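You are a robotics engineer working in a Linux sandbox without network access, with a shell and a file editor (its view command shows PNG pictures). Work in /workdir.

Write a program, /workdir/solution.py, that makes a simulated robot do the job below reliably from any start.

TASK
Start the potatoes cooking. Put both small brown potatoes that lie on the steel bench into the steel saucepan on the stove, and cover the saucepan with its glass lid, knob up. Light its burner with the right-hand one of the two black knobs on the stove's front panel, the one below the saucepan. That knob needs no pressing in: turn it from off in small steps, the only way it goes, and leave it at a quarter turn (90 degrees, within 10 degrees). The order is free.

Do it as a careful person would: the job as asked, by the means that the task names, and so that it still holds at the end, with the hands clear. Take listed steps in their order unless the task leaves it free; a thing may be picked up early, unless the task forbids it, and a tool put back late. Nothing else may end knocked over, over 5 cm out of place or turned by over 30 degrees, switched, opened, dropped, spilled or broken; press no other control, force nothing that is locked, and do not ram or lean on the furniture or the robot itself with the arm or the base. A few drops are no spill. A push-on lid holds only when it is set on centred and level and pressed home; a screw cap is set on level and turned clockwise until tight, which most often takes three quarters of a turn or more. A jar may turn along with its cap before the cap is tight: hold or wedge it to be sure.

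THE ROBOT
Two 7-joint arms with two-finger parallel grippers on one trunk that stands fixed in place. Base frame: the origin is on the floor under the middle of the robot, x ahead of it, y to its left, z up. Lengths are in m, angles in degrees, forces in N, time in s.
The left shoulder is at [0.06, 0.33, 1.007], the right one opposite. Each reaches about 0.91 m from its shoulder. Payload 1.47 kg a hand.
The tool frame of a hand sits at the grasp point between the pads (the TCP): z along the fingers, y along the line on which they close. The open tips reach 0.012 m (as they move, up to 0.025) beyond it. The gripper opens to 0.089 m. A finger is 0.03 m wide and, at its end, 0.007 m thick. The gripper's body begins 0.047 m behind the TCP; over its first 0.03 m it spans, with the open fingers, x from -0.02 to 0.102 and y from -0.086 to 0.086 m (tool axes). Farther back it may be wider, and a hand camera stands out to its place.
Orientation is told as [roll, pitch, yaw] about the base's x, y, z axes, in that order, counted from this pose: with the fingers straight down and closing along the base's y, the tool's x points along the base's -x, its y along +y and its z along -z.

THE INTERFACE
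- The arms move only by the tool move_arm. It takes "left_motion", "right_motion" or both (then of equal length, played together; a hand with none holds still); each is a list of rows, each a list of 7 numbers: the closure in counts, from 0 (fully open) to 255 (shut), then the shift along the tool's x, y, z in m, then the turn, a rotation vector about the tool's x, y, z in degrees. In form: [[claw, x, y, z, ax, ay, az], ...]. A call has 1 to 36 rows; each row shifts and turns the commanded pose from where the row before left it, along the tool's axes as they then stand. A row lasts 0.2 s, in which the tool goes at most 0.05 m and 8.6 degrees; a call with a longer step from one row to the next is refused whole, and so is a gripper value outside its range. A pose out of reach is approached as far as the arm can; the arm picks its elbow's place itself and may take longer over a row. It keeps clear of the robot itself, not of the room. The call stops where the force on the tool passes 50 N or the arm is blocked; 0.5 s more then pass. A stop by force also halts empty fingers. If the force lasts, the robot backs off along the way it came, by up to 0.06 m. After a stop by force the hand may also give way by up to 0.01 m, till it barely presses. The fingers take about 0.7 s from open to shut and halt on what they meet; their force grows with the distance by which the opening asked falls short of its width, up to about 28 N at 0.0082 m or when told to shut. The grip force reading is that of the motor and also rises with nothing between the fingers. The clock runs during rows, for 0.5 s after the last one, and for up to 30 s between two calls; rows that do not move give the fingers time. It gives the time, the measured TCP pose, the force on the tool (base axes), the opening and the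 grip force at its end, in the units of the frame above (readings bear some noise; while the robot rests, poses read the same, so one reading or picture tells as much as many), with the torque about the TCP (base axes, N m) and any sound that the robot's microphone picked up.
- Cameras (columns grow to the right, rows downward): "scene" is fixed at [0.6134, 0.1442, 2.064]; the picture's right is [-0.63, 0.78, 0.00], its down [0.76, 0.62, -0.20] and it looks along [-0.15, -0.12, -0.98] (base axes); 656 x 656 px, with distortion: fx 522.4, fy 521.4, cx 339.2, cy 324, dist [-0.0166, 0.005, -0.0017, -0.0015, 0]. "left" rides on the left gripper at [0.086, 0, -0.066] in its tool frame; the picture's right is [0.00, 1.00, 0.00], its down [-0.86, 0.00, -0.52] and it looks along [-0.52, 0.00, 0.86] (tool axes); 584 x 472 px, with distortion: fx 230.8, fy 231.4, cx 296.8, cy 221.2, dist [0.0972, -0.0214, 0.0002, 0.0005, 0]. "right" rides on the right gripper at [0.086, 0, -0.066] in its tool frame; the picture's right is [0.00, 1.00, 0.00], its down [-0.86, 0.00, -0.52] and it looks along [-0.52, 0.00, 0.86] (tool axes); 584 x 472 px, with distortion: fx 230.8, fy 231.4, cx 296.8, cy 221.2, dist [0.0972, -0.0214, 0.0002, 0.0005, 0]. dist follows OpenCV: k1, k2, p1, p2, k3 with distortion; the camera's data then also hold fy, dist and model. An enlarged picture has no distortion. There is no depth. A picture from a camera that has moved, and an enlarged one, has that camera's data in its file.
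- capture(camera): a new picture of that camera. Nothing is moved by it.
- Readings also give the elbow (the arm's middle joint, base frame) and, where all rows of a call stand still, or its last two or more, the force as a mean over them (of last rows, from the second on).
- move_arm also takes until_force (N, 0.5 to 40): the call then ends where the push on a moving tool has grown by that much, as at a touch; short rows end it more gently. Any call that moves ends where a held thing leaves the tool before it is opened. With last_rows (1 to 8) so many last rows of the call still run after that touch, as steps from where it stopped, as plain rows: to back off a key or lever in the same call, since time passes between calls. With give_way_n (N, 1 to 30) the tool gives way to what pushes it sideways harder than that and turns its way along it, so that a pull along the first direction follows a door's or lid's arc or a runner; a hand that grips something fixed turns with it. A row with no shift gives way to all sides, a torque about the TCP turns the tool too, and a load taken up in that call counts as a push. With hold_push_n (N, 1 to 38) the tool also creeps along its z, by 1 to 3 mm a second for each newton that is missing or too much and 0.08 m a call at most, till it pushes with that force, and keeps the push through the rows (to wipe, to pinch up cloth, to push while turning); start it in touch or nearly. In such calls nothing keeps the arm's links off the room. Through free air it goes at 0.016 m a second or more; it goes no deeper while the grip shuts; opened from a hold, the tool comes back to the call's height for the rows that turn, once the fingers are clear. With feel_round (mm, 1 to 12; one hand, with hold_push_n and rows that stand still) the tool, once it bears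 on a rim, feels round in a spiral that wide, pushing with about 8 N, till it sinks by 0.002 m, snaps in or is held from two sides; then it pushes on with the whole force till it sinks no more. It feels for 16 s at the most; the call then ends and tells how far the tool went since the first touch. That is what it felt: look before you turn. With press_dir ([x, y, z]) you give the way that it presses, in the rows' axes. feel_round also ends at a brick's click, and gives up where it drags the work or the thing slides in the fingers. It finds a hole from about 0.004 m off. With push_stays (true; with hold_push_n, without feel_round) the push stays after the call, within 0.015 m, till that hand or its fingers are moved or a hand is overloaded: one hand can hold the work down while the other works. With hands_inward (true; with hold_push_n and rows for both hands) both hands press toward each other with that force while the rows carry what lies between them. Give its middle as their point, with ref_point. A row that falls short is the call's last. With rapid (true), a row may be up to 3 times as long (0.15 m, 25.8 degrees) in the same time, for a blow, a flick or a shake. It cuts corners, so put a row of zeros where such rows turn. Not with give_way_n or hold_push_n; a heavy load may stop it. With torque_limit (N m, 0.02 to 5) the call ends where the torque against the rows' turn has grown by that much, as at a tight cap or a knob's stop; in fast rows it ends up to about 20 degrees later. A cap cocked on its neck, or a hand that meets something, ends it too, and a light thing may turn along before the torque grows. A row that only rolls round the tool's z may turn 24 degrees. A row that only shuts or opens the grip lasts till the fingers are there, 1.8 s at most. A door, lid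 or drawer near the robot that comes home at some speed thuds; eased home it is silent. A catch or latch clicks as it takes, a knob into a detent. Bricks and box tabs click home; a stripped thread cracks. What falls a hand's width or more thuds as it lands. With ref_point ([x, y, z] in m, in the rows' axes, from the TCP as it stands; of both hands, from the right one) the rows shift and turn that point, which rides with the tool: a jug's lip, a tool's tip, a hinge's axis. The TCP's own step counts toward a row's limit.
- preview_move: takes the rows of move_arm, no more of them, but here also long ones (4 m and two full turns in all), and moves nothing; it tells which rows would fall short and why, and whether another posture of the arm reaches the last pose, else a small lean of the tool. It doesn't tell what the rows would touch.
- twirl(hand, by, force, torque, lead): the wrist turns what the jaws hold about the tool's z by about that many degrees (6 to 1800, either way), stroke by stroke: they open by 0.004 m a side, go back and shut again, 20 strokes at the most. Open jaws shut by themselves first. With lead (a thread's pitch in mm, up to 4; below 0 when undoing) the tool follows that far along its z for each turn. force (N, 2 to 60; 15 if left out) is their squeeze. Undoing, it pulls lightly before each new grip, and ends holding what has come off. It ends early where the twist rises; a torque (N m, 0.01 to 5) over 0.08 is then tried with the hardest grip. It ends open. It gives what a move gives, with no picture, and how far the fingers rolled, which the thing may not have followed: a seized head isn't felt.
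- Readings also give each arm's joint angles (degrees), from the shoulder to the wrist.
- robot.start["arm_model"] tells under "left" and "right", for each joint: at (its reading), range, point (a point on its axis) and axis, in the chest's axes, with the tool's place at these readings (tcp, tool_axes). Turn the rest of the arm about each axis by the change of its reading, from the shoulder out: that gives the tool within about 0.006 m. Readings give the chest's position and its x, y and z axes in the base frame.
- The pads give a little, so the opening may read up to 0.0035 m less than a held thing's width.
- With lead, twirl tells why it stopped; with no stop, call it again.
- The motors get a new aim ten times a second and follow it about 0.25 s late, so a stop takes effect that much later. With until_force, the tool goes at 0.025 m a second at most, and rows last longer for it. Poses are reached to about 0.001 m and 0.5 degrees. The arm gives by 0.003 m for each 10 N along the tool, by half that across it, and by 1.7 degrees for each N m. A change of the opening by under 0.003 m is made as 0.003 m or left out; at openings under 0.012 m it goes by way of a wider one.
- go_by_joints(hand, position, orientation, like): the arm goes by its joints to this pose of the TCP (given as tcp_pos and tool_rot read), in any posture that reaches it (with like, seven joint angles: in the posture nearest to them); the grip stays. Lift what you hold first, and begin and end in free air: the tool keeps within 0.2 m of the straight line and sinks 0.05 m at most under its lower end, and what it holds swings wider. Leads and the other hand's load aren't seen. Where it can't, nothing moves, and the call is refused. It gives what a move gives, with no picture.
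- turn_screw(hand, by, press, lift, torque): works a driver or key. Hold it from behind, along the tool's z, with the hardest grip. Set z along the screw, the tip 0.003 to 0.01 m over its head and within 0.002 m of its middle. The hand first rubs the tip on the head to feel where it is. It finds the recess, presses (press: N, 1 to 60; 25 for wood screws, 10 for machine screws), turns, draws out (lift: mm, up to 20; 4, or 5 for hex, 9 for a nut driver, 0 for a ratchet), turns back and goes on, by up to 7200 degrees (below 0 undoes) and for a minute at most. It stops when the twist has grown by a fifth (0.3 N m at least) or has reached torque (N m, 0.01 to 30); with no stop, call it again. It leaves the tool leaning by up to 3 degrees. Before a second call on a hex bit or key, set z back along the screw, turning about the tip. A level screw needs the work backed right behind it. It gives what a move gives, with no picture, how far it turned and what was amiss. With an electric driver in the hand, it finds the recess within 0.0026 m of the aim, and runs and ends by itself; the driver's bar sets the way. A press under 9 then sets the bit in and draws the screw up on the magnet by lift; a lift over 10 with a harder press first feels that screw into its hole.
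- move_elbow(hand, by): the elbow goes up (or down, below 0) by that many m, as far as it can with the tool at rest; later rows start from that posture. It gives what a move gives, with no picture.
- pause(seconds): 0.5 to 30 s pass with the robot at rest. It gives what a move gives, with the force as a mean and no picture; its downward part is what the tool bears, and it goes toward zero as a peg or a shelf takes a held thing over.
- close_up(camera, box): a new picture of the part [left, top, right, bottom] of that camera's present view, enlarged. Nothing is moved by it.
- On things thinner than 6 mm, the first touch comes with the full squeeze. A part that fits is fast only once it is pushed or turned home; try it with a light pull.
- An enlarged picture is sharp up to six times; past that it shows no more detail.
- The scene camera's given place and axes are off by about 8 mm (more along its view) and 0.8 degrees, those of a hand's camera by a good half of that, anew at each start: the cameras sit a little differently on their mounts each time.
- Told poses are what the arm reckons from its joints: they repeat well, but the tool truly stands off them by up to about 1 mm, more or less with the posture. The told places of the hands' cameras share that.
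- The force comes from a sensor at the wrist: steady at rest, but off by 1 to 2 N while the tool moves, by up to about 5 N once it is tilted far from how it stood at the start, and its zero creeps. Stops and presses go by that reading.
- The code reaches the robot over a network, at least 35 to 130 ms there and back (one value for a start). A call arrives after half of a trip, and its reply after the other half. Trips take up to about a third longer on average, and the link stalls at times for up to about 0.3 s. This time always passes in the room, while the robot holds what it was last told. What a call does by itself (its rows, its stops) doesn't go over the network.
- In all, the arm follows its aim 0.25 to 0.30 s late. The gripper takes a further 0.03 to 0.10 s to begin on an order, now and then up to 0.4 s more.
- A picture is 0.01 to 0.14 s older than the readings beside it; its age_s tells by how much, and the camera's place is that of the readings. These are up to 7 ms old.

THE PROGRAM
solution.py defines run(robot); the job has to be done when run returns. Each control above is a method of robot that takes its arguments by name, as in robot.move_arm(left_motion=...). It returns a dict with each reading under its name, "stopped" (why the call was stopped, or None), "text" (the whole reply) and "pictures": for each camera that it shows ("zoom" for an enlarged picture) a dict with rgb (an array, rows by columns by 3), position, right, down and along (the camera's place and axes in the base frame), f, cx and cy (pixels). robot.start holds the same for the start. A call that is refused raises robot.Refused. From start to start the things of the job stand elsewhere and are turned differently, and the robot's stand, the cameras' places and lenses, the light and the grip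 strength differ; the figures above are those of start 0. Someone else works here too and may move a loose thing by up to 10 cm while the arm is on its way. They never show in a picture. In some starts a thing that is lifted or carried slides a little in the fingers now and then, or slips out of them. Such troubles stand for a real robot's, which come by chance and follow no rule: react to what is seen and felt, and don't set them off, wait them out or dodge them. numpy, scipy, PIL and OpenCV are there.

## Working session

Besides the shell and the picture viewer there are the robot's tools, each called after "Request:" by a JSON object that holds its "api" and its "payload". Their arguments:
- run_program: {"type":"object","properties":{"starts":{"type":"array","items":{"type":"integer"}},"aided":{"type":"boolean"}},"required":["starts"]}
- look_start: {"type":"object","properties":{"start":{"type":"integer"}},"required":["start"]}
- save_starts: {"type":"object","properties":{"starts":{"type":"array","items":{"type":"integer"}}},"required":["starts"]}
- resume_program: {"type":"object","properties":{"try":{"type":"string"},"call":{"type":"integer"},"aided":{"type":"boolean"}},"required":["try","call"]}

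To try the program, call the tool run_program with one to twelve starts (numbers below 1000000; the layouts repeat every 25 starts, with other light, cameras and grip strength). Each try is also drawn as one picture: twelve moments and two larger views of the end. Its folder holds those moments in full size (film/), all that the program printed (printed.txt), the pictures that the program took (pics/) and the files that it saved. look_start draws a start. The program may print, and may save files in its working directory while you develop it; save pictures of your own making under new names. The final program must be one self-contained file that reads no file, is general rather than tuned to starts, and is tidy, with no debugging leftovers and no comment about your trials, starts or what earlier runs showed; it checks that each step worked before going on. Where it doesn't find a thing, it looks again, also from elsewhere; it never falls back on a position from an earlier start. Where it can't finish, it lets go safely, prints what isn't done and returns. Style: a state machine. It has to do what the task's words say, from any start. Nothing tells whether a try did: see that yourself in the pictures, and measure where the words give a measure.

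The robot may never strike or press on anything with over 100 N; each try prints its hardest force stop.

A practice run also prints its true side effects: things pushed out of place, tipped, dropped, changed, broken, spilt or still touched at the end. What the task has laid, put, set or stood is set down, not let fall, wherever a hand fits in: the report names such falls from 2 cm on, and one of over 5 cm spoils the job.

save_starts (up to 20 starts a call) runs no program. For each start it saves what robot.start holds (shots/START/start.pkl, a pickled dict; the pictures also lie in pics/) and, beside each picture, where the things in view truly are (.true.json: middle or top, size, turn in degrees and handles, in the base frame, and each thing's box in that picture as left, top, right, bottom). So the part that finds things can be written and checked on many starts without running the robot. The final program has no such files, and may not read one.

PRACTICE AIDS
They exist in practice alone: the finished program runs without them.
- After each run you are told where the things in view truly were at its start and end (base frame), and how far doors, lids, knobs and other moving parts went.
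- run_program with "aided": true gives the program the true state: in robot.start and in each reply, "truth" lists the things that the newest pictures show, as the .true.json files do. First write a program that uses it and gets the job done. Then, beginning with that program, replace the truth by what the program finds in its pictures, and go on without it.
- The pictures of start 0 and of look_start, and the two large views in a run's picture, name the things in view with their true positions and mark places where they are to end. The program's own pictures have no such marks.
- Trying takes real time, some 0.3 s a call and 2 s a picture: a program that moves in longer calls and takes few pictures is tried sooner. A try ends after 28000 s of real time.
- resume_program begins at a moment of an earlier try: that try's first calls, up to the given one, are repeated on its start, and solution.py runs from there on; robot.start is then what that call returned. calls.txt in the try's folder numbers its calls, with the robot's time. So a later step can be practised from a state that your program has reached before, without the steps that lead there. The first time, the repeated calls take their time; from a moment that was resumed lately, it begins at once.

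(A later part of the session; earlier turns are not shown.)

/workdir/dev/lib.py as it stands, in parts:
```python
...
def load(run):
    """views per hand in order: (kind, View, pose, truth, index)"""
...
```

```bash
cd /workdir && awk '/approach_lid/{f=1} f' runs/013_start53/trace.txt | cut -c1-250 | head -40; echo; grep -E "carry_lid" runs/012_start28/trace.txt runs/010_start*/trace.txt runs/012_start3*/trace.txt| cut -c1-200; grep -E "set_lid|check_lid|retake|lid fit" runs/013_start50/trace.txt | cut -c1-220
```

```text
[86] approach_lid mo l t211.4 p[0.4243 0.2743 0.8959] r[0.0 36.3 134.9] q[40 -36 -45 167 9 14 -58] F[0.2 0.1 0.6] T[0.03 0.05 0.01] w0.0888 
[87] approach_lid capture
      # lid [0.442  0.253  0.8315] 1.45
[88] take_lid mo l t212.6 p[0.423 0.2715 0.8963] r[0.0 36.2 135.0] q[40 -36 -44 168 9 14 -57] F[0.1 0.2 0.1] T[-0.02 0.02 -0.01] w0.0888 
[89] take_lid mo l t215.7 p[0.4402 0.2555 0.8437] r[0.0 36.2 135.0] q[70 -29 -70 166 16 -1 -65] F[0.0 0.0 0.3] T[0.0 0.02 0.01] w0.0888 
[90] take_lid capture
      # lid fit [0.4407 0.2533 0.833 ] d[-0.0012  0.0003  0.0015] [-0.6902 -0.3451] 1.51
[91] take_lid mo l t218.3 p[0.4388 0.2556 0.8435] r[0.0 36.2 135.0] q[69 -29 -69 166 16 -1 -65] F[0.0 0.0 0.1] T[0.0 0.02 0.01] w0.0888 
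[92] take_lid mo l t220.3 p[0.4389 0.2556 0.8436] r[0.0 36.2 135.0] q[69 -29 -69 166 16 -1 -65] F[0.2 0.0 0.3] T[0.0 0.01 0.02] w0.0407 
[93] take_lid mo l t222.2 p[0.4379 0.2559 0.8803] r[0.0 36.2 135.0] q[52 -31 -52 166 13 8 -58] F[0.3 0.0 -2.9] T[-0.01 0.03 -0.01] w0.0407 
[94] carry_lid mo l t229.9 p[0.7417 -0.0541 1.0929] r[0.3 38.5 150.2] q[176 -58 -103 56 -70 62 24] F[-1.2 5.5 1.4] T[0.05 0.03 -0.06] w0.0407 
[95] carry_lid mo l t231.2 p[0.7455 -0.0531 1.0899] r[0.6 38.1 150.7] q[176 -63 -95 54 -79 67 24] F[0.2 0.0 -2.9] T[0.01 0.03 0.01] w0.0407 
[96] make_safe mo l t232.4 p[0.7457 -0.053 1.0899] r[0.6 38.1 150.7] q[176 -63 -95 54 -80 67 24] F[0.1 0.0 -2.9] T[0.01 0.03 0.01] w0.0407 
[97] make_safe mo l t233.2 p[0.7457 -0.0531 1.0899] r[0.6 38.1 150.7] q[176 -63 -95 54 -80 67 24] F[0.1 -0.1 -2.9] T[0.02 0.03 0.01] w0.0407 
[98] make_safe mo l t234.3 p[0.7457 -0.053 1.0901] r[0.6 38.1 150.7] q[176 -63 -94 54 -80 67 24] F[0.1 0.0 0.1] T[-0.01 0.03 0.01] w0.066 
[99] check_lid mo l t235.6 p[0.7456 -0.0531 1.0899] r[0.6 38.1 150.7] q[176 -63 -94 54 -80 67 24] F[0.1 0.0 0.2] T[-0.01 0.03 0.0] w0.0888 

runs/012_start28/trace.txt:[77] carry_lid mo l t190.6 p[0.7473 -0.0547 1.0929] r[-0.2 35.9 150.5] q[8 49 47 49 -42 57 15] F[-0.2 -0.8 -0.8] T[0.18 0.12 0.03] w0.0409 
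runs/010_start1/trace.txt:[115] carry_lid mo l t271.9 p[0.6372 -0.1033 1.0933] r[-0.1 42.1 147.9] q[-3 30 52 86 -45 38 32] F[-0.4 -0.3 -3.1] T[0.04 -0.06 0.09] w0.0407 
runs/010_start1/trace.txt:[116] carry_lid mo l t273.6 p[0.7469 -0.1025 1.0927] r[-0.2 42.0 147.9] q[12 51 46 49 -45 49 17] F[-0.7 0.2 -3.1] T[-0.03 -0.08 0.05] w0.0407 
runs/010_start10/trace.txt:[71] carry_lid mo l t157.6 p[0.6578 -0.1031 1.0908] r[-0.3 53.8 149.3] q[-118 -24 151 95 15 10 -3] F[0.3 0.8 -2.9] T[-0.03 0.09 -0.05] w0.0408 
runs/010_start10/trace.txt:[72] carry_lid mo l t159.4 p[0.7941 -0.103 1.0901] r[-0.3 53.8 149.3] q[-137 -52 153 48 32 30 -14] F[0.6 0.7 -3.2] T[-0.04 0.1 -0.05] w0.0408 
runs/010_start2/trace.txt:[80] carry_lid mo l t182.8 p[0.5352 -0.0538 1.0911] r[-0.2 30.1 148.8] q[14 4 27 103 -10 43 15] F[-1.0 0.6 -2.6] T[-0.06 -0.09 0.0] w0.0407 
runs/010_start2/trace.txt:[81] carry_lid mo l t184.8 p[0.6994 -0.0556 1.0911] r[-0.1 30.1 148.8] q[18 36 22 60 -17 56 7] F[-1.5 -0.2 -1.3] T[0.05 -0.07 0.05] w0.0407 
runs/010_start4/trace.txt:[75] carry_lid mo l t167.4 p[0.7378 -0.1038 1.0924] r[0.1 53.9 149.7] q[-130 -38 156 73 26 19 -13] F[0.7 -0.3 -2.8] T[-0.03 0.03 0.02] w0.0407 
runs/010_start4/trace.txt:[76] carry_lid mo l t168.6 p[0.7929 -0.1031 1.0917] r[0.1 53.8 149.7] q[-137 -52 153 49 32 30 -14] F[0.6 -0.2 -3.1] T[-0.04 0.02 0.03] w0.0407 
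runs/010_start5/trace.txt:[77] carry_lid mo l t163.4 p[0.7495 -0.006 1.0929] r[-0.1 30.3 153.9] q[18 43 18 48 -15 60 5] F[0.6 -0.4 -3.6] T[0.03 0.0 0.01] w0.0405 
runs/010_start7/trace.txt:[74] carry_lid mo l t162.8 p[0.5643 -0.0055 1.0957] r[-0.1 30.2 152.2] q[14 3 21 104 -7 43 11] F[0.3 -0.4 -2.8] T[0.01 0.02 0.01] w0.0407 
runs/010_start7/trace.txt:[75] carry_lid mo l t164.4 p[0.7001 -0.0061 1.0955] r[-0.1 30.2 152.2] q[15 29 18 70 -12 52 6] F[0.3 -0.2 -2.8] T[0.02 0.01 0.0] w0.0407 
runs/010_start8/trace.txt:[111] carry_lid mo l t265.5 p[0.7479 -0.0548 1.0912] r[-0.1 35.9 150.6] q[12 46 36 50 -32 54 12] F[0.5 0.5 -3.2] T[-0.07 0.03 -0.09] w0.0409 
runs/010_start9/trace.txt:[71] carry_lid mo l t159.0 p[0.5212 -0.0553 1.0912] r[-0.1 29.9 149.1] q[15 2 27 105 -9 43 16] F[0.3 0.4 -3.1] T[-0.07 0.03 -0.05] w0.0408 
runs/010_start9/trace.txt:[72] carry_lid mo l t161.0 p[0.7007 -0.0561 1.0917] r[-0.1 29.9 149.1] q[18 37 22 59 -17 57 7] F[0.7 0.6 -3.7] T[-0.1 0.07 -0.07] w0.0408 
runs/012_start30/trace.txt:[71] carry_lid mo l t172.2 p[0.749 -0.0065 1.0923] r[-0.2 30.0 153.9] q[11 45 32 47 -27 63 10] F[-0.1 0.0 -3.4] T[-0.03 -0.05 0.01] w0.0403 
runs/012_start31/trace.txt:[70] carry_lid mo l t178.8 p[0.7956 -0.0548 1.0898] r[0.1 44.8 152.5] q[12 54 39 44 -40 46 14] F[0.1 -0.4 -2.4] T[0.1 0.06 0.07] w0.0408 
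runs/012_start32/trace.txt:[70] carry_lid mo l t174.3 p[0.5637 -0.0048 1.0934] r[0.0 30.0 152.4] q[14 3 21 105 -7 43 11] F[0.6 0.3 -3.3] T[-0.06 0.07 -0.04] w0.0408 
runs/012_start32/trace.txt:[71] carry_lid mo l t176.1 p[0.7008 -0.0052 1.0929] r[0.0 30.0 152.4] q[15 29 18 70 -12 52 6] F[0.6 0.2 -3.3] T[-0.03 0.06 -0.05] w0.0408 
runs/012_start34/trace.txt:[70] carry_lid mo l t179.0 p[0.5084 -0.0566 1.0908] r[-0.2 29.7 148.8] q[15 1 27 107 -9 43 16] F[0.1 0.3 -3.1] T[-0.02 0.0 -0.03] w0.0408 
runs/012_start34/trace.txt:[71] carry_lid mo l t181.8 p[0.6998 -0.0572 1.0924] r[-0.2 29.7 148.8] q[19 37 22 58 -17 58 7] F[0.5 0.1 -2.8] T[0.0 0.07 -0.02] w0.0408 
runs/012_start35/trace.txt:[70] carry_lid mo l t175.7 p[0.7951 -0.1026 1.0903] r[-0.1 53.8 149.4] q[-138 -52 155 48 30 29 -13] F[-0.6 -3.5 -1.5] T[0.42 0.12 0.4] w0.0408 
runs/012_start36/trace.txt:[71] carry_lid mo l t178.3 p[0.7467 -0.1056 1.0924] r[-0.1 41.8 147.7] q[49 50 -37 48 36 48 -13] F[0.3 -0.8 -3.0] T[0.08 0.07 0.05] w0.0403 
runs/012_start37/trace.txt:[70] carry_lid mo l t171.7 p[0.7498 -0.0055 1.0947] r[-0.1 30.0 153.9] q[12 46 32 46 -27 64 9] F[0.6 -1.1 -3.6] T[0.09 0.02 0.05] w0.0408 
runs/012_start38/trace.txt:[70] carry_lid mo l t174.0 p[0.7478 -0.0554 1.0905] r[-0.1 35.9 150.5] q[36 43 -12 51 11 51 -4] F[-0.3 -0.4 -3.2] T[0.05 -0.06 0.02] w0.0404 
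runs/012_start39/trace.txt:[79] carry_lid mo l t197.6 p[0.5088 -0.0059 1.092] r[0.0 29.9 152.4] q[17 -6 21 114 -4 42 13] F[-0.6 0.9 -3.0] T[-0.13 -0.09 -0.04] w0.0408 
runs/012_start39/trace.txt:[80] carry_lid mo l t199.6 p[0.6996 -0.0059 1.0923] r[0.0 30.0 152.3] q[16 29 17 70 -11 52 5] F[-0.7 0.4 -3.2] T[-0.1 -0.1 -0.01] w0.0408 
      # lid fit [0.5035 0.4635 0.8332] d[ 0.     -0.0005  0.0017] [-0.3451 -0.3451] 1.50
[91] set_lid capture
      # lid fit [ 0.8008 -0.0088  1.0804] d[ 0.      0.     -0.0003] [-0.3451 -0.    ] 1.54
[92] set_lid mo l t220.8 p[0.8012 -0.0097 1.0898] r[-0.1 39.0 155.4] q[40 57 -50 36 49 59 -13] F[0.2 0.0 -3.1] T[-0.01 0.02 0.01] w0.0407 
[93] set_lid capture
      # lid fit [ 0.8043 -0.0115  1.0783] d[-0.0002 -0.0003  0.0012] [-0.3451 -0.    ] 1.53
[94] set_lid mo l t223.4 p[0.8016 -0.0107 1.0914] r[-0.1 39.0 155.4] q[40 58 -50 34 49 59 -12] F[0.1 -0.1 -3.1] T[0.01 0.02 0.01] w0.0407 
[95] set_lid capture
      # lid fit [ 0.8049 -0.0122  1.0797] d[ 0.0002  0.0003 -0.0002] [-0. -0.] 1.52
[96] set_lid mo l t228.2 p[0.8008 -0.0098 1.074] r[0.6 39.1 155.6] q[43 56 -50 43 49 55 -16] F[-0.1 1.7 -1.3] T[-0.02 0.07 -0.04] w0.0407 STOP stopped in row 13 (left hand): the force on the tool changed by as much as wa
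[97] set_lid mo l t229.5 p[0.8012 -0.0109 1.0741] r[0.1 39.0 155.6] q[43 56 -50 42 49 55 -15] F[0.0 0.3 -0.5] T[-0.04 -0.03 -0.01] w0.0888 
[98] set_lid mo l t230.9 p[0.7777 0.0001 1.125] r[0.1 39.0 155.6] q[46 50 -51 46 46 58 -15] F[0.0 0.1 -0.5] T[-0.02 -0.03 0.0] w0.0888 
[99] check_lid mo l t231.8 p[0.7751 0.0046 1.1198] r[0.2 39.0 155.6] q[48 48 -52 51 46 56 -17] F[0.0 0.1 -0.4] T[-0.02 -0.03 0.0] w0.0888 
[100] check_lid capture
      # lid fit [ 0.8035 -0.0108  1.0615] d[ 0.003  -0.0032  0.006 ] [-2.0672  2.7562] 1.69
[101] retake_lid mo l t234.3 p[0.7779 0.0006 1.1248] r[0.1 38.9 155.6] q[46 49 -51 46 46 58 -15] F[0.5 -0.4 -0.2] T[0.04 0.05 0.02] w0.0888 
[102] retake_lid mo l t237.4 p[0.8013 -0.0092 1.0745] r[0.1 38.9 155.6] q[42 56 -48 42 47 55 -15] F[0.4 0.2 -0.7] T[-0.04 0.0 -0.01] w0.0888 
[103] retake_lid capture
      # lid fit [ 0.8033 -0.011   1.0613] d[-0.0002 -0.0003 -0.0003] [-2.4111  2.7556] 1.52
[104] retake_lid mo l t240.2 p[0.8012 -0.0092 1.0746] r[0.1 39.0 155.6] q[42 56 -48 42 47 55 -15] F[0.0 -0.1 -0.3] T[0.0 -0.02 0.02] w0.0888 
[105] retake_lid mo l t241.5 p[0.8011 -0.0096 1.0747] r[0.1 38.9 155.6] q[42 56 -48 42 47 55 -14] F[-0.1 -0.4 -0.1] T[-0.02 0.01 0.0] w0.0407 
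[106] retake_lid mo l t243.1 p[0.8004 -0.0093 1.094] r[0.2 38.9 155.6] q[39 57 -47 35 46 59 -12] F[0.0 -0.2 -2.5] T[0.04 0.05 0.02] w0.0407 
[107] set_lid capture
      # lid fit [ 0.8027 -0.0101  1.0813] d[-0.001   0.0008 -0.0002] [-2.0677  2.4124] 1.67
[108] set_lid mo l t246.0 p[0.7958 -0.0041 1.0956] r[0.1 38.9 155.6] q[42 54 -48 42 46 57 -14] F[-0.2 0.0 -3.4] T[-0.02 -0.05 0.0] w0.0407 
[109] set_lid capture
      # lid fit [ 0.7979 -0.0046  1.0824] d[-0.0002  0.0003 -0.0005] [-2.7549  2.7549] 1.67
[110] set_lid mo l t249.3 p[0.7986 -0.0057 1.0934] r[-1.1 36.8 155.0] q[33 62 -48 22 46 66 -8] F[-0.3 -0.2 -2.9] T[0.02 -0.03 0.04] w0.0407 
[111] set_lid capture
      # lid fit [ 0.8001 -0.0063  1.0804] d[-0.0002 -0.0005  0.0002] [-1.38   1.035] 1.69
[112] set_lid mo l t252.4 p[0.7971 -0.0055 1.0938] r[-1.1 36.8 155.0] q[37 59 -49 29 46 64 -10] F[0.3 -0.2 -3.4] T[0.02 0.01 0.02] w0.0407 
[113] set_lid capture
      # lid fit [ 0.7983 -0.0061  1.0805] d[-0.0002  0.     -0.0003] [-1.0351  1.0351] 1.63
[114] set_lid mo l t258.4 p[0.798 -0.006 1.072] r[-1.3 36.9 154.9] q[42 57 -49 40 46 58 -14] F[0.3 -0.2 -2.0] T[0.07 -0.07 0.02] w0.0407 STOP stopped in row 15 (left hand): the force on the tool changed by as much as was
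[115] set_lid mo l t259.7 p[0.7975 -0.0054 1.072] r[-1.2 36.8 154.9] q[42 56 -49 40 46 58 -14] F[0.6 -0.4 -0.1] T[0.04 0.08 0.01] w0.0888 
[116] set_lid mo l t261.1 p[0.7756 0.0046 1.1232] r[-1.2 36.8 154.9] q[44 50 -50 43 44 62 -14] F[0.4 -0.1 -0.6] T[0.0 0.01 0.01] w0.0888 
[117] check_lid mo l t262.0 p[0.7729 0.0069 1.118] r[0.5 40.2 155.8] q[50 46 -51 56 46 52 -18] F[0.1 -0.8 -0.6] T[0.05 -0.04 0.06] w0.0888 
[118] check_lid capture
      # lid fit [ 0.8001 -0.0064  1.0585] d[0.     0.0005 0.003 ] [-0.      0.3451] 1.58
```

View /workdir/runs/013_start53/film.png

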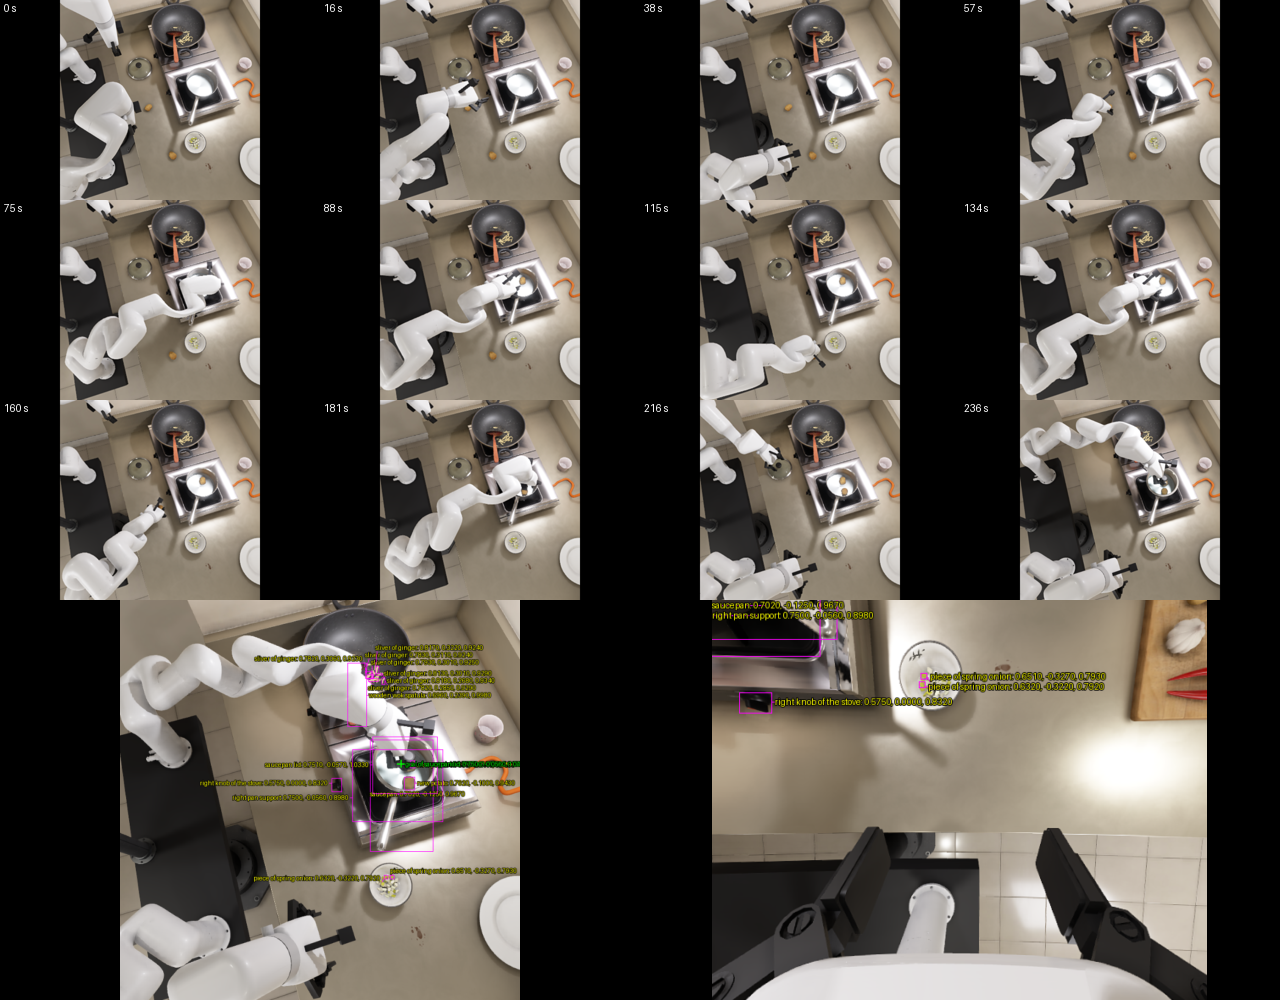

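```bash
cd /workdir && python3 - <<'EOF'
import pickle,numpy as np
np.set_printoptions(precision=3,suppress=True,linewidth=200)
log=pickle.load(open('runs/013_start53/log.pkl','rb'))
for i in (94,95,96,97):
    n,kw,rep=log[i]; m=np.array(kw['left_motion']); print(i,n,{k:v for k,v in kw.items() if 'motion' not in k},len(m),m.sum(0)[1:]); print('   ',[l for l in rep['text'].split('\n') if not l.startswith(('right','truth','chest'))][:12])
print(log[0][2]['arm_model']['left']['range'])
EOF
grep -h -o "l t[0-9.]* p\[[^]]*\] r\[[^]]*\] q\[[^]]*\]" runs/01[0-3]_*/trace.txt | python3 -c "
import sys,re,numpy as np
q=np.array([[int(x) for x in re.search(r'q\[(.*)\]',l).group(1).split()] for l in sys.stdin]); print('left',q.min(0),q.max(0))"
grep -h -o "r t[0-9.]* p\[[^]]*\] r\[[^]]*\] q\[[^]]*\]" runs/01[0-3]_*/trace.txt | python3 -c "
import sys,re,numpy as np
q=np.array([[int(x) for x in re.search(r'q\[(.*)\]',l).group(1).split()] for l in sys.stdin]); print('right',q.min(0),q.max(0))"
grep -E " r t.*q\[-?1[4-7][0-9] " runs/01[0-3]_*/trace.txt | cut -c1-170 | head -30
```

```text
94 move_arm {} 29 [  0.496   0.093   0.098   9.283  -0.    -12.776]
    ['time_s: 229.9', 'left_tcp_pos: [0.7417, -0.0541, 1.0929]', 'left_tool_rot: [0.3, 38.5, 150.2]', 'left_force: [-1.2, 5.5, 1.4]', 'left_torque: [0.05, 0.03, -0.06]', 'left_grip_width: 0.0407', 'left_gripper_force: 25.7', 'left_joint angles: [176.3, -57.7, -103.4, 56.2, -70.5, 61.8, 23.7]', 'left_elbow: [0.317, 0.2951, 1.153]', "left joints allow a turn about the tool's z of: [190.0, -170.0]"]
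95 move_arm {} 1 [ 0.004 -0.002  0.004  0.659 -2.499 -0.478]
    ['time_s: 231.2', 'left_tcp_pos: [0.7455, -0.0531, 1.0899]', 'left_tool_rot: [0.6, 38.1, 150.7]', 'left_force: [0.2, 0.0, -2.9]', 'left_torque: [0.01, 0.03, 0.01]', 'left_grip_width: 0.0407', 'left_gripper_force: 25.9', 'left_joint angles: [176.5, -62.6, -94.9, 54.2, -79.2, 66.6, 24.2]', 'left_elbow: [0.325, 0.2939, 1.138]', "left joints allow a turn about the tool's z of: [0.0, 0.0]"]
96 move_arm {'until_force': 4} 36 [-0.11  -0.001  0.141  0.     0.     0.   ]
    ['time_s: 232.4', 'left_tcp_pos: [0.7457, -0.053, 1.0899]', 'left_tool_rot: [0.6, 38.1, 150.7]', 'left_force: [0.1, 0.0, -2.9]', 'left_torque: [0.01, 0.03, 0.01]', 'left_grip_width: 0.0407', 'left_gripper_force: 25.8', 'left_joint angles: [176.5, -62.8, -94.6, 54.1, -79.6, 66.8, 24.2]', 'left_elbow: [0.325, 0.294, 1.1369]', 'left hand out of reach, approached as far as the arm can: row 1 (row 1: joint 1 at its end (1 is at the shoulder); short by 0.005 m and 0.0 degrees)', "left joints allow a turn about the tool's z of: [0.0, 0.0]"]
97 move_arm {'until_force': 4} 17 [-0.052 -0.001  0.066  0.     0.     0.   ]
    ['time_s: 233.2', 'left_tcp_pos: [0.7457, -0.0531, 1.0899]', 'left_tool_rot: [0.6, 38.1, 150.7]', 'left_force: [0.1, -0.1, -2.9]', 'left_torque: [0.02, 0.03, 0.01]', 'left_grip_width: 0.0407', 'left_gripper_force: 26.2', 'left_joint angles: [176.5, -62.8, -94.6, 54.1, -79.6, 66.8, 24.2]', 'left_elbow: [0.325, 0.294, 1.1369]', 'left hand out of reach, approached as far as the arm can: row 1 (row 1: joint 1 at its end (1 is at the shoulder); short by 0.005 m and 0.0 degrees)', "left joints allow a turn about the tool's z of: [0.0, 0.0]"]
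[[-175.0, 175.0], [-116.0, 118.0], [-175.0, 175.0], [-3.0, 181.0], [-175.0, 175.0], [-95.0, 178.0], [-175.0, 175.0]]
left [-138  -63 -155   22  -80  -26  -92] [176  62 156 169  66  72 107]
right [-149  -73 -144   38 -135  -24  -92] [172  64 133 170  64  89 162]
runs/010_start1/trace.txt:[27] carry_potato mo r t56.5 p[0.7638 -0.131 1.0614] r[16.6 11.3 -85.3] q[171 -58 -109 40 -53 83 -63] F[-1.4 -0.4 -0.2] T[0.04 -0.19 -0.04] w0.0
runs/010_start1/trace.txt:[29] release_potato mo r t57.6 p[0.7636 -0.1306 1.0611] r[16.6 11.3 -85.2] q[170 -58 -108 41 -53 83 -63] F[-1.5 -0.4 -0.3] T[0.04 -0.2 -0.02] w0
runs/010_start1/trace.txt:[30] release_potato mo r t62.8 p[0.7632 -0.0819 0.9585] r[16.6 11.3 -85.2] q[167 -63 -110 57 -57 70 -54] F[-1.7 -0.4 0.1] T[0.04 -0.22 -0.03] w0
runs/010_start1/trace.txt:[31] release_potato mo r t63.9 p[0.7632 -0.0821 0.9585] r[16.6 11.3 -85.2] q[167 -63 -110 57 -57 70 -54] F[-1.6 -0.3 0.4] T[0.02 -0.2 -0.03] w0.
runs/010_start1/trace.txt:[32] release_potato mo r t67.5 p[0.7629 -0.1313 1.0596] r[16.6 11.3 -85.2] q[170 -58 -107 42 -54 83 -63] F[-1.6 -0.4 -0.2] T[0.04 -0.23 -0.04] w
runs/010_start1/trace.txt:[63] take_potato mo r t136.8 p[0.4524 -0.0448 0.8104] r[0.1 15.2 -63.5] q[144 -44 -110 124 -38 44 -60] F[-0.3 -0.1 0.9] T[-0.01 -0.06 -0.01] w0.
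runs/010_start1/trace.txt:[65] take_potato mo r t138.7 p[0.4525 -0.0448 0.8106] r[0.1 15.2 -63.6] q[144 -44 -110 124 -38 44 -60] F[-0.2 -0.1 1.0] T[-0.01 -0.05 -0.01] w0.
runs/010_start1/trace.txt:[83] take_potato mo r t188.9 p[0.4567 -0.0449 0.8098] r[0.2 15.1 -61.4] q[140 -58 -102 121 -53 55 -53] F[-0.2 -0.1 1.0] T[-0.01 -0.06 -0.01] w0.
runs/010_start1/trace.txt:[85] take_potato mo r t190.8 p[0.4576 -0.0442 0.81] r[0.2 15.1 -61.3] q[140 -58 -102 121 -53 55 -53] F[-0.1 0.0 0.8] T[-0.02 -0.05 -0.01] w0.040
runs/010_start4/trace.txt:[30] carry_potato mo r t64.2 p[0.808 -0.1291 1.0648] r[25.2 16.7 -84.3] q[170 -61 -110 39 -52 72 -65] F[0.0 0.2 -0.4] T[-0.03 0.0 0.01] w0.0387 
runs/010_start4/trace.txt:[32] release_potato mo r t66.0 p[0.8086 -0.1253 1.0643] r[25.2 16.6 -84.3] q[171 -61 -110 38 -52 72 -65] F[0.1 0.0 -0.4] T[-0.01 0.02 0.01] w0.0
runs/010_start4/trace.txt:[33] release_potato mo r t71.0 p[0.8153 -0.0832 0.9623] r[25.2 16.7 -84.3] q[170 -67 -112 50 -57 59 -58] F[0.1 -0.1 -0.4] T[0.0 0.01 0.03] w0.03
runs/010_start4/trace.txt:[34] release_potato mo r t72.1 p[0.8152 -0.083 0.963] r[25.2 16.7 -84.3] q[170 -67 -112 50 -57 59 -58] F[0.0 0.0 -0.2] T[0.0 0.01 0.02] w0.0484 
runs/010_start4/trace.txt:[35] release_potato mo r t75.8 p[0.8084 -0.1242 1.0643] r[25.3 16.7 -84.2] q[171 -61 -109 38 -53 72 -64] F[0.2 0.0 -0.2] T[0.0 0.02 0.02] w0.048
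runs/010_start5/trace.txt:[10] find_pan mo r t21.8 p[0.6603 -0.0447 1.123] r[0.2 50.1 -159.8] q[150 -12 -121 106 -38 21 33] F[0.2 0.1 -0.2] T[0.0 0.0 0.01] w0.0887 
runs/010_start5/trace.txt:[12] find_knobs mo r t24.9 p[0.4497 -0.1506 1.1403] r[-0.1 40.4 -160.1] q[155 50 -144 136 45 51 -28] F[0.2 0.0 -0.2] T[-0.01 0.01 -0.03] w0.0887
runs/010_start7/trace.txt:[27] carry_potato mo r t58.3 p[0.729 -0.0373 1.0618] r[20.8 13.7 -75.5] q[168 -55 -107 56 -50 73 -61] F[0.5 -0.3 -0.1] T[0.06 0.09 0.02] w0.0389
runs/010_start7/trace.txt:[29] release_potato mo r t59.2 p[0.7281 -0.0362 1.0625] r[20.8 13.8 -75.5] q[169 -55 -107 56 -50 73 -61] F[0.6 -0.3 -0.3] T[0.06 0.09 0.03] w0.0
runs/010_start7/trace.txt:[30] release_potato mo r t64.6 p[0.713 0.0199 0.9596] r[20.8 13.8 -75.5] q[169 -60 -111 68 -56 60 -52] F[0.2 -0.6 0.2] T[0.09 0.05 0.02] w0.0389
runs/010_start7/trace.txt:[31] release_potato mo r t65.6 p[0.7129 0.02 0.9597] r[20.8 13.8 -75.5] q[169 -60 -111 68 -56 60 -52] F[0.0 -0.6 0.3] T[0.09 0.03 0.02] w0.0483 
runs/010_start7/trace.txt:[32] release_potato mo r t69.2 p[0.7265 -0.0365 1.0618] r[20.9 13.8 -75.5] q[168 -55 -106 57 -51 73 -60] F[0.2 -0.7 -0.1] T[0.1 0.03 0.02] w0.04
runs/010_start7/trace.txt:[40] approach_potato mo r t87.4 p[0.394 0.0067 0.8682] r[-0.1 15.3 -100.3] q[146 -9 -103 136 1 29 -39] F[0.5 -0.8 0.2] T[0.11 0.06 0.01] w0.0884
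runs/010_start8/trace.txt:[40] find_potato mo r t79.8 p[0.4495 -0.1506 1.1382] r[0.1 40.3 -160.1] q[154 51 -143 136 46 51 -28] F[-0.4 0.1 1.6] T[-0.07 0.08 -0.01] w0.0883
runs/010_start8/trace.txt:[76] take_potato mo r t176.2 p[0.4565 -0.0756 0.8098] r[0.0 15.0 -62.5] q[142 -36 -113 127 -27 41 -72] F[-0.6 0.3 -0.1] T[-0.03 -0.08 0.0] w0.08
runs/010_start8/trace.txt:[78] take_potato mo r t177.8 p[0.4564 -0.0758 0.81] r[0.0 15.0 -62.5] q[142 -36 -113 127 -27 41 -72] F[0.0 0.1 0.1] T[0.01 -0.04 0.01] w0.0409 
runs/010_start9/trace.txt:[26] carry_potato mo r t62.5 p[0.7343 -0.0703 1.0611] r[16.8 11.3 -80.3] q[171 -56 -107 48 -52 81 -61] F[0.0 -0.1 -0.4] T[0.01 0.01 0.01] w0.039
runs/010_start9/trace.txt:[28] release_potato mo r t63.4 p[0.7324 -0.0704 1.0606] r[16.8 11.3 -80.3] q[170 -56 -107 50 -52 80 -60] F[0.1 0.1 -0.3] T[-0.01 0.02 0.01] w0.0
runs/010_start9/trace.txt:[29] release_potato mo r t68.6 p[0.7115 -0.0281 0.9605] r[16.7 11.3 -80.4] q[164 -59 -108 70 -56 66 -50] F[-0.2 0.0 0.1] T[-0.02 -0.01 0.0] w0.0
runs/010_start9/trace.txt:[30] release_potato mo r t69.6 p[0.7115 -0.028 0.9606] r[16.7 11.3 -80.3] q[164 -59 -108 70 -56 66 -50] F[-0.2 0.0 0.2] T[-0.01 -0.01 0.0] w0.04
runs/010_start9/trace.txt:[31] release_potato mo r t73.0 p[0.7315 -0.069 1.0619] r[16.8 11.3 -80.3] q[170 -56 -106 50 -53 81 -60] F[-0.1 0.0 0.0] T[0.0 -0.01 0.0] w0.0499
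```

```bash
cd /workdir && cat > solution.py <<'EOF'
def run(robot):
    def show(tag,r): print(tag,r['left_tcp_pos'],r['left_tool_rot'],r['left_joint angles'],r['left_elbow'],r['time_s'],[l for l in r['text'].split('\n') if 'elbow ' in l or 'reach' in l][:3])
    show('start',robot.start)
    for by in (0.02,0.03,0.1):
        try: show(f'elbow {by}',robot.move_elbow(hand='left',by=by))
        except robot.Refused as e: print('refused',e)
    show('back',robot.move_arm(left_motion=[[255,0,0,-0.01,0,0,0]]*3))
EOF
```

```text
(no output)
```

Request:
{"api": "resume_program", "payload": {"try": "013_start53", "call": 95}}

```text
start 53: the program ran to its end; ended at 235 s after 4 calls; force stops 0; side effects: saucepan lid is still touched; picture: runs/014_start53/film.png
truly, at the start (base frame, m): new potato middle [0.424, -0.046, 0.796], turned -142.0 degrees; saucepan middle [0.702, -0.124, 0.967], turned -125.0 degrees; new potato middle [0.48, -0.381, 0.796], turned 124.0 degrees; saucepan lid middle [0.44, 0.254, 0.809], turned -100.0 degrees; right knob of the stove middle [0.575, 0.0, 0.832], turned to 0.0 degrees (shut 0.0, open 160.0)
truly, at the end (base frame, m): new potato middle [0.776, -0.028, 0.945], turned -102.0 degrees; saucepan middle [0.702, -0.124, 0.967], turned -125.0 degrees; new potato middle [0.763, -0.1, 0.943], turned -110.0 degrees; saucepan lid middle [0.732, -0.045, 1.079], turned -85.0 degrees; right knob of the stove middle [0.575, 0.0, 0.832], turned to 0.0 degrees (shut 0.0, open 160.0); right pan support middle [0.75, -0.056, 0.898], turned -90.0 degrees; wooden wok spatula middle [0.696, 0.239, 0.998], turned -106.0 degrees; sliver of ginger middle [0.75, 0.269, 0.926], turned -71.0 degrees; sliver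 of ginger middle [0.818, 0.268, 0.934], turned -126.0 degrees; sliver of ginger middle [0.782, 0.285, 0.929], turned 170.0 degrees; sliver of ginger middle [0.793, 0.301, 0.925], turned -114.0 degrees; sliver of ginger middle [0.813, 0.301, 0.929], turned 125.0 degrees; sliver of ginger middle [0.782, 0.306, 0.923], turned -148.0 degrees; sliver of ginger middle [0.783, 0.311, 0.924], turned -152.0 degrees; wok middle [0.75, 0.35, 0.969], turned -90.0 degrees; sliver of ginger middle [0.817, 0.322, 0.924], turned -120.0 degrees
truly, parts that move: right knob of the stove turns from 0 (shut) to 160 (open) degrees: 0 at the start, 0 to 0 on the way, 0 at the end; left knob of the stove turns from 0 (shut) to 160 (open) degrees: 0 at the start, 0 to 0 on the way, 0 at the end; right pan cupboard door turns from 0 (shut) to 108 (open) degrees: 0 at the start, 0 to 0 on the way, 0 at the end; top drawer slides from 0 (shut) to 475 (open) mm: 0 at the start, 0 to 0 on the way, 0 at the end
start [0.7452, -0.0528, 1.0899] [0.6, 38.1, 150.7] [176.5, -62.6, -94.9, 54.2, -79.2, 66.6, 24.2] [0.325, 0.2939, 1.138] 231.2 []
elbow 0.02 [0.7454, -0.0528, 1.0899] [0.6, 38.1, 150.7] [176.5, -62.8, -94.6, 54.1, -79.6, 66.8, 24.2] [0.3249, 0.2941, 1.1369] 232.2 []
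elbow 0.03 [0.7454, -0.0528, 1.0899] [0.6, 38.1, 150.7] [176.5, -62.8, -94.6, 54.1, -79.6, 66.8, 24.2] [0.3249, 0.2941, 1.1369] 233.1 ['left hand out of reach, approached as far as the arm can: row 1']
elbow 0.1 [0.7454, -0.0528, 1.0899] [0.6, 38.1, 150.7] [176.5, -62.8, -94.6, 54.1, -79.6, 66.8, 24.2] [0.3249, 0.2941, 1.1369] 234.1 ['left hand out of reach, approached as far as the arm can: row 1']
back [0.7295, -0.0427, 1.1135] [0.6, 38.0, 150.8] [172.8, -59.9, -92.6, 58.4, -77.9, 68.3, 25.5] [0.319, 0.31, 1.152] 235.3 []
```

```bash
cd /workdir && python3 - <<'EOF'
import pickle
log=pickle.load(open('runs/013_start53/log.pkl','rb'))
rows=log[94][1]['left_motion']
open('solution.py','w').write('ROWS='+repr(rows)+'''
def run(robot):
    def show(tag,r): print(tag,r['left_tcp_pos'],r['left_tool_rot'],r['left_joint angles'],r['left_elbow'],r['time_s'],[l for l in r['text'].split('\\n') if 'elbow ' in l or 'reach' in l][:3])
    show('start',robot.start)
    print('PREVIEW',robot.preview_move(left_motion=ROWS)['text'][:600])
    for i in range(0,len(ROWS),4):
        show(f'rows {i}',robot.move_arm(left_motion=ROWS[i:i+4]))
    back=[[r[0]]+[-x for x in r[1:]] for r in ROWS[::-1]]
    show('elbow',robot.move_elbow(hand='left',by=0.15))
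    show('back',robot.move_arm(left_motion=back))
    show('elbow',robot.move_elbow(hand='left',by=0.15))
    for i in range(0,len(ROWS),8):
        show(f'rows {i}',robot.move_arm(left_motion=ROWS[i:i+8]))
''')
EOF
```

```text
(no output)
```

Request:
{"api": "resume_program", "payload": {"try": "013_start53", "call": 93}}

```text
start 53: the program ran to its end; ended at 254 s after 16 calls; force stops 0; side effects: saucepan lid is still touched; picture: runs/015_start53/film.png
truly, at the start (base frame, m): new potato middle [0.424, -0.046, 0.796], turned -142.0 degrees; saucepan middle [0.702, -0.124, 0.967], turned -125.0 degrees; new potato middle [0.48, -0.381, 0.796], turned 124.0 degrees; saucepan lid middle [0.44, 0.254, 0.809], turned -100.0 degrees; right knob of the stove middle [0.575, 0.0, 0.832], turned to 0.0 degrees (shut 0.0, open 160.0)
truly, at the end (base frame, m): new potato middle [0.776, -0.028, 0.945], turned -102.0 degrees; saucepan middle [0.702, -0.124, 0.967], turned -125.0 degrees; new potato middle [0.763, -0.1, 0.943], turned -110.0 degrees; saucepan lid middle [0.742, -0.058, 1.057], turned -85.0 degrees; right knob of the stove middle [0.575, 0.0, 0.832], turned to 0.0 degrees (shut 0.0, open 160.0); right pan support middle [0.75, -0.056, 0.898], turned -90.0 degrees; wooden wok spatula middle [0.696, 0.239, 0.998], turned -106.0 degrees; sliver of ginger middle [0.75, 0.269, 0.926], turned -71.0 degrees; sliver of ginger middle [0.818, 0.268, 0.934], turned -126.0 degrees; sliver of ginger middle [0.782, 0.285, 0.929], turned 170.0 degrees; sliver of ginger middle [0.793, 0.301, 0.925], turned -114.0 degrees; sliver of ginger middle [0.813, 0.301, 0.929], turned 125.0 degrees; sliver of ginger middle [0.782,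 0.306, 0.923], turned -148.0 degrees; sliver of ginger middle [0.783, 0.311, 0.924], turned -152.0 degrees; piece of spring onion middle [0.651, -0.327, 0.793], turned 90.0 degrees; piece of spring onion middle [0.632, -0.322, 0.792], turned 40.0 degrees
truly, parts that move: right knob of the stove turns from 0 (shut) to 160 (open) degrees: 0 at the start, 0 to 0 on the way, 0 at the end; left knob of the stove turns from 0 (shut) to 160 (open) degrees: 0 at the start, 0 to 0 on the way, 0 at the end; right pan cupboard door turns from 0 (shut) to 108 (open) degrees: 0 at the start, 0 to 0 on the way, 0 at the end; top drawer slides from 0 (shut) to 475 (open) mm: 0 at the start, 0 to 0 on the way, 0 at the end
start [0.4378, 0.2561, 0.8802] [0.0, 36.2, 135.0] [51.9, -30.6, -51.8, 165.9, 12.7, 7.7, -58.5] [0.018, 0.4509, 1.276] 222.2 []
PREVIEW every row is in reach
rows 0 [0.4408, 0.1432, 0.8817] [0.2, 36.0, 140.7] [67.7, -16.7, -40.6, 162.7, 23.4, -5.5, -38.5] [0.074, 0.3851, 1.299] 223.7 []
rows 4 [0.4436, 0.0315, 0.884] [0.2, 36.0, 146.5] [-32.7, -3.9, 74.5, 151.9, 13.6, -6.7, -4.6] [0.0821, 0.2841, 1.2999] 225.9 []
rows 8 [0.4443, -0.054, 0.9143] [0.1, 35.9, 150.8] [-56.8, -14.4, 104.6, 138.5, 8.5, 4.2, 15.0] [0.055, 0.2301, 1.287] 227.4 []
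rows 12 [0.445, -0.053, 1.0329] [0.1, 35.9, 150.8] [-18.0, -18.8, 62.4, 129.6, 13.4, 25.0, 8.7] [0.006, 0.2639, 1.2922] 228.9 []
rows 16 [0.4999, -0.0542, 1.0916] [0.1, 35.9, 150.7] [-26.1, -9.7, 65.9, 115.3, 2.2, 33.4, 11.6] [0.0559, 0.2749, 1.2989] 230.5 []
rows 20 [0.6107, -0.0551, 1.0911] [0.1, 35.9, 150.7] [-14.2, 22.8, 59.8, 93.5, -37.0, 42.4, 28.6] [0.205, 0.3201, 1.2672] 232.0 []
rows 24 [0.7211, -0.0557, 1.0911] [0.1, 35.9, 150.7] [2.6, 43.1, 49.5, 61.7, -42.4, 53.1, 19.3] [0.2832, 0.28, 1.1981] 233.4 []
rows 28 [0.7484, -0.0559, 1.0928] [0.1, 36.0, 150.7] [8.6, 49.7, 47.3, 48.2, -42.8, 57.5, 14.9] [0.298, 0.255, 1.169] 234.3 []
elbow [0.7483, -0.0559, 1.0919] [0.1, 36.0, 150.7] [18.4, 44.0, 22.2, 50.2, -19.5, 52.3, 7.5] [0.28, 0.2362, 1.184] 235.6 ['left hand out of reach, approached as far as the arm can: row 1']
back [0.4302, 0.2549, 0.8797] [-0.1, 36.0, 134.7] [59.5, -40.7, -72.1, 164.9, -42.1, 11.7, -19.8] [0.0121, 0.5089, 1.2401] 242.4 []
elbow [0.4307, 0.2547, 0.8801] [-0.2, 36.0, 134.7] [34.5, -24.5, -27.1, 163.9, 50.0, 13.8, -84.9] [0.0091, 0.3942, 1.293] 244.6 ['left hand out of reach, approached as far as the arm can: row 1']
rows 0 [0.4349, 0.0293, 0.8846] [-0.1, 35.9, 146.1] [-25.9, -5.2, 70.9, 152.3, 23.6, -6.4, -11.7] [0.0731, 0.2811, 1.3] 247.1 []
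rows 8 [0.4371, -0.053, 1.0327] [0.1, 36.0, 150.7] [-18.5, -21.7, 63.3, 130.4, 18.5, 25.7, 5.6] [-0.007, 0.2581, 1.288] 249.5 []
rows 16 [0.6032, -0.0553, 1.0912] [0.0, 35.9, 150.8] [-16.9, 22.6, 63.2, 94.9, -38.5, 42.6, 30.2] [0.202, 0.3239, 1.2679] 251.9 []
rows 24 [0.7402, -0.0563, 1.0916] [-0.1, 36.0, 150.7] [6.0, 48.1, 49.7, 52.7, -44.6, 56.5, 17.1] [0.295, 0.265, 1.177] 253.5 []
```

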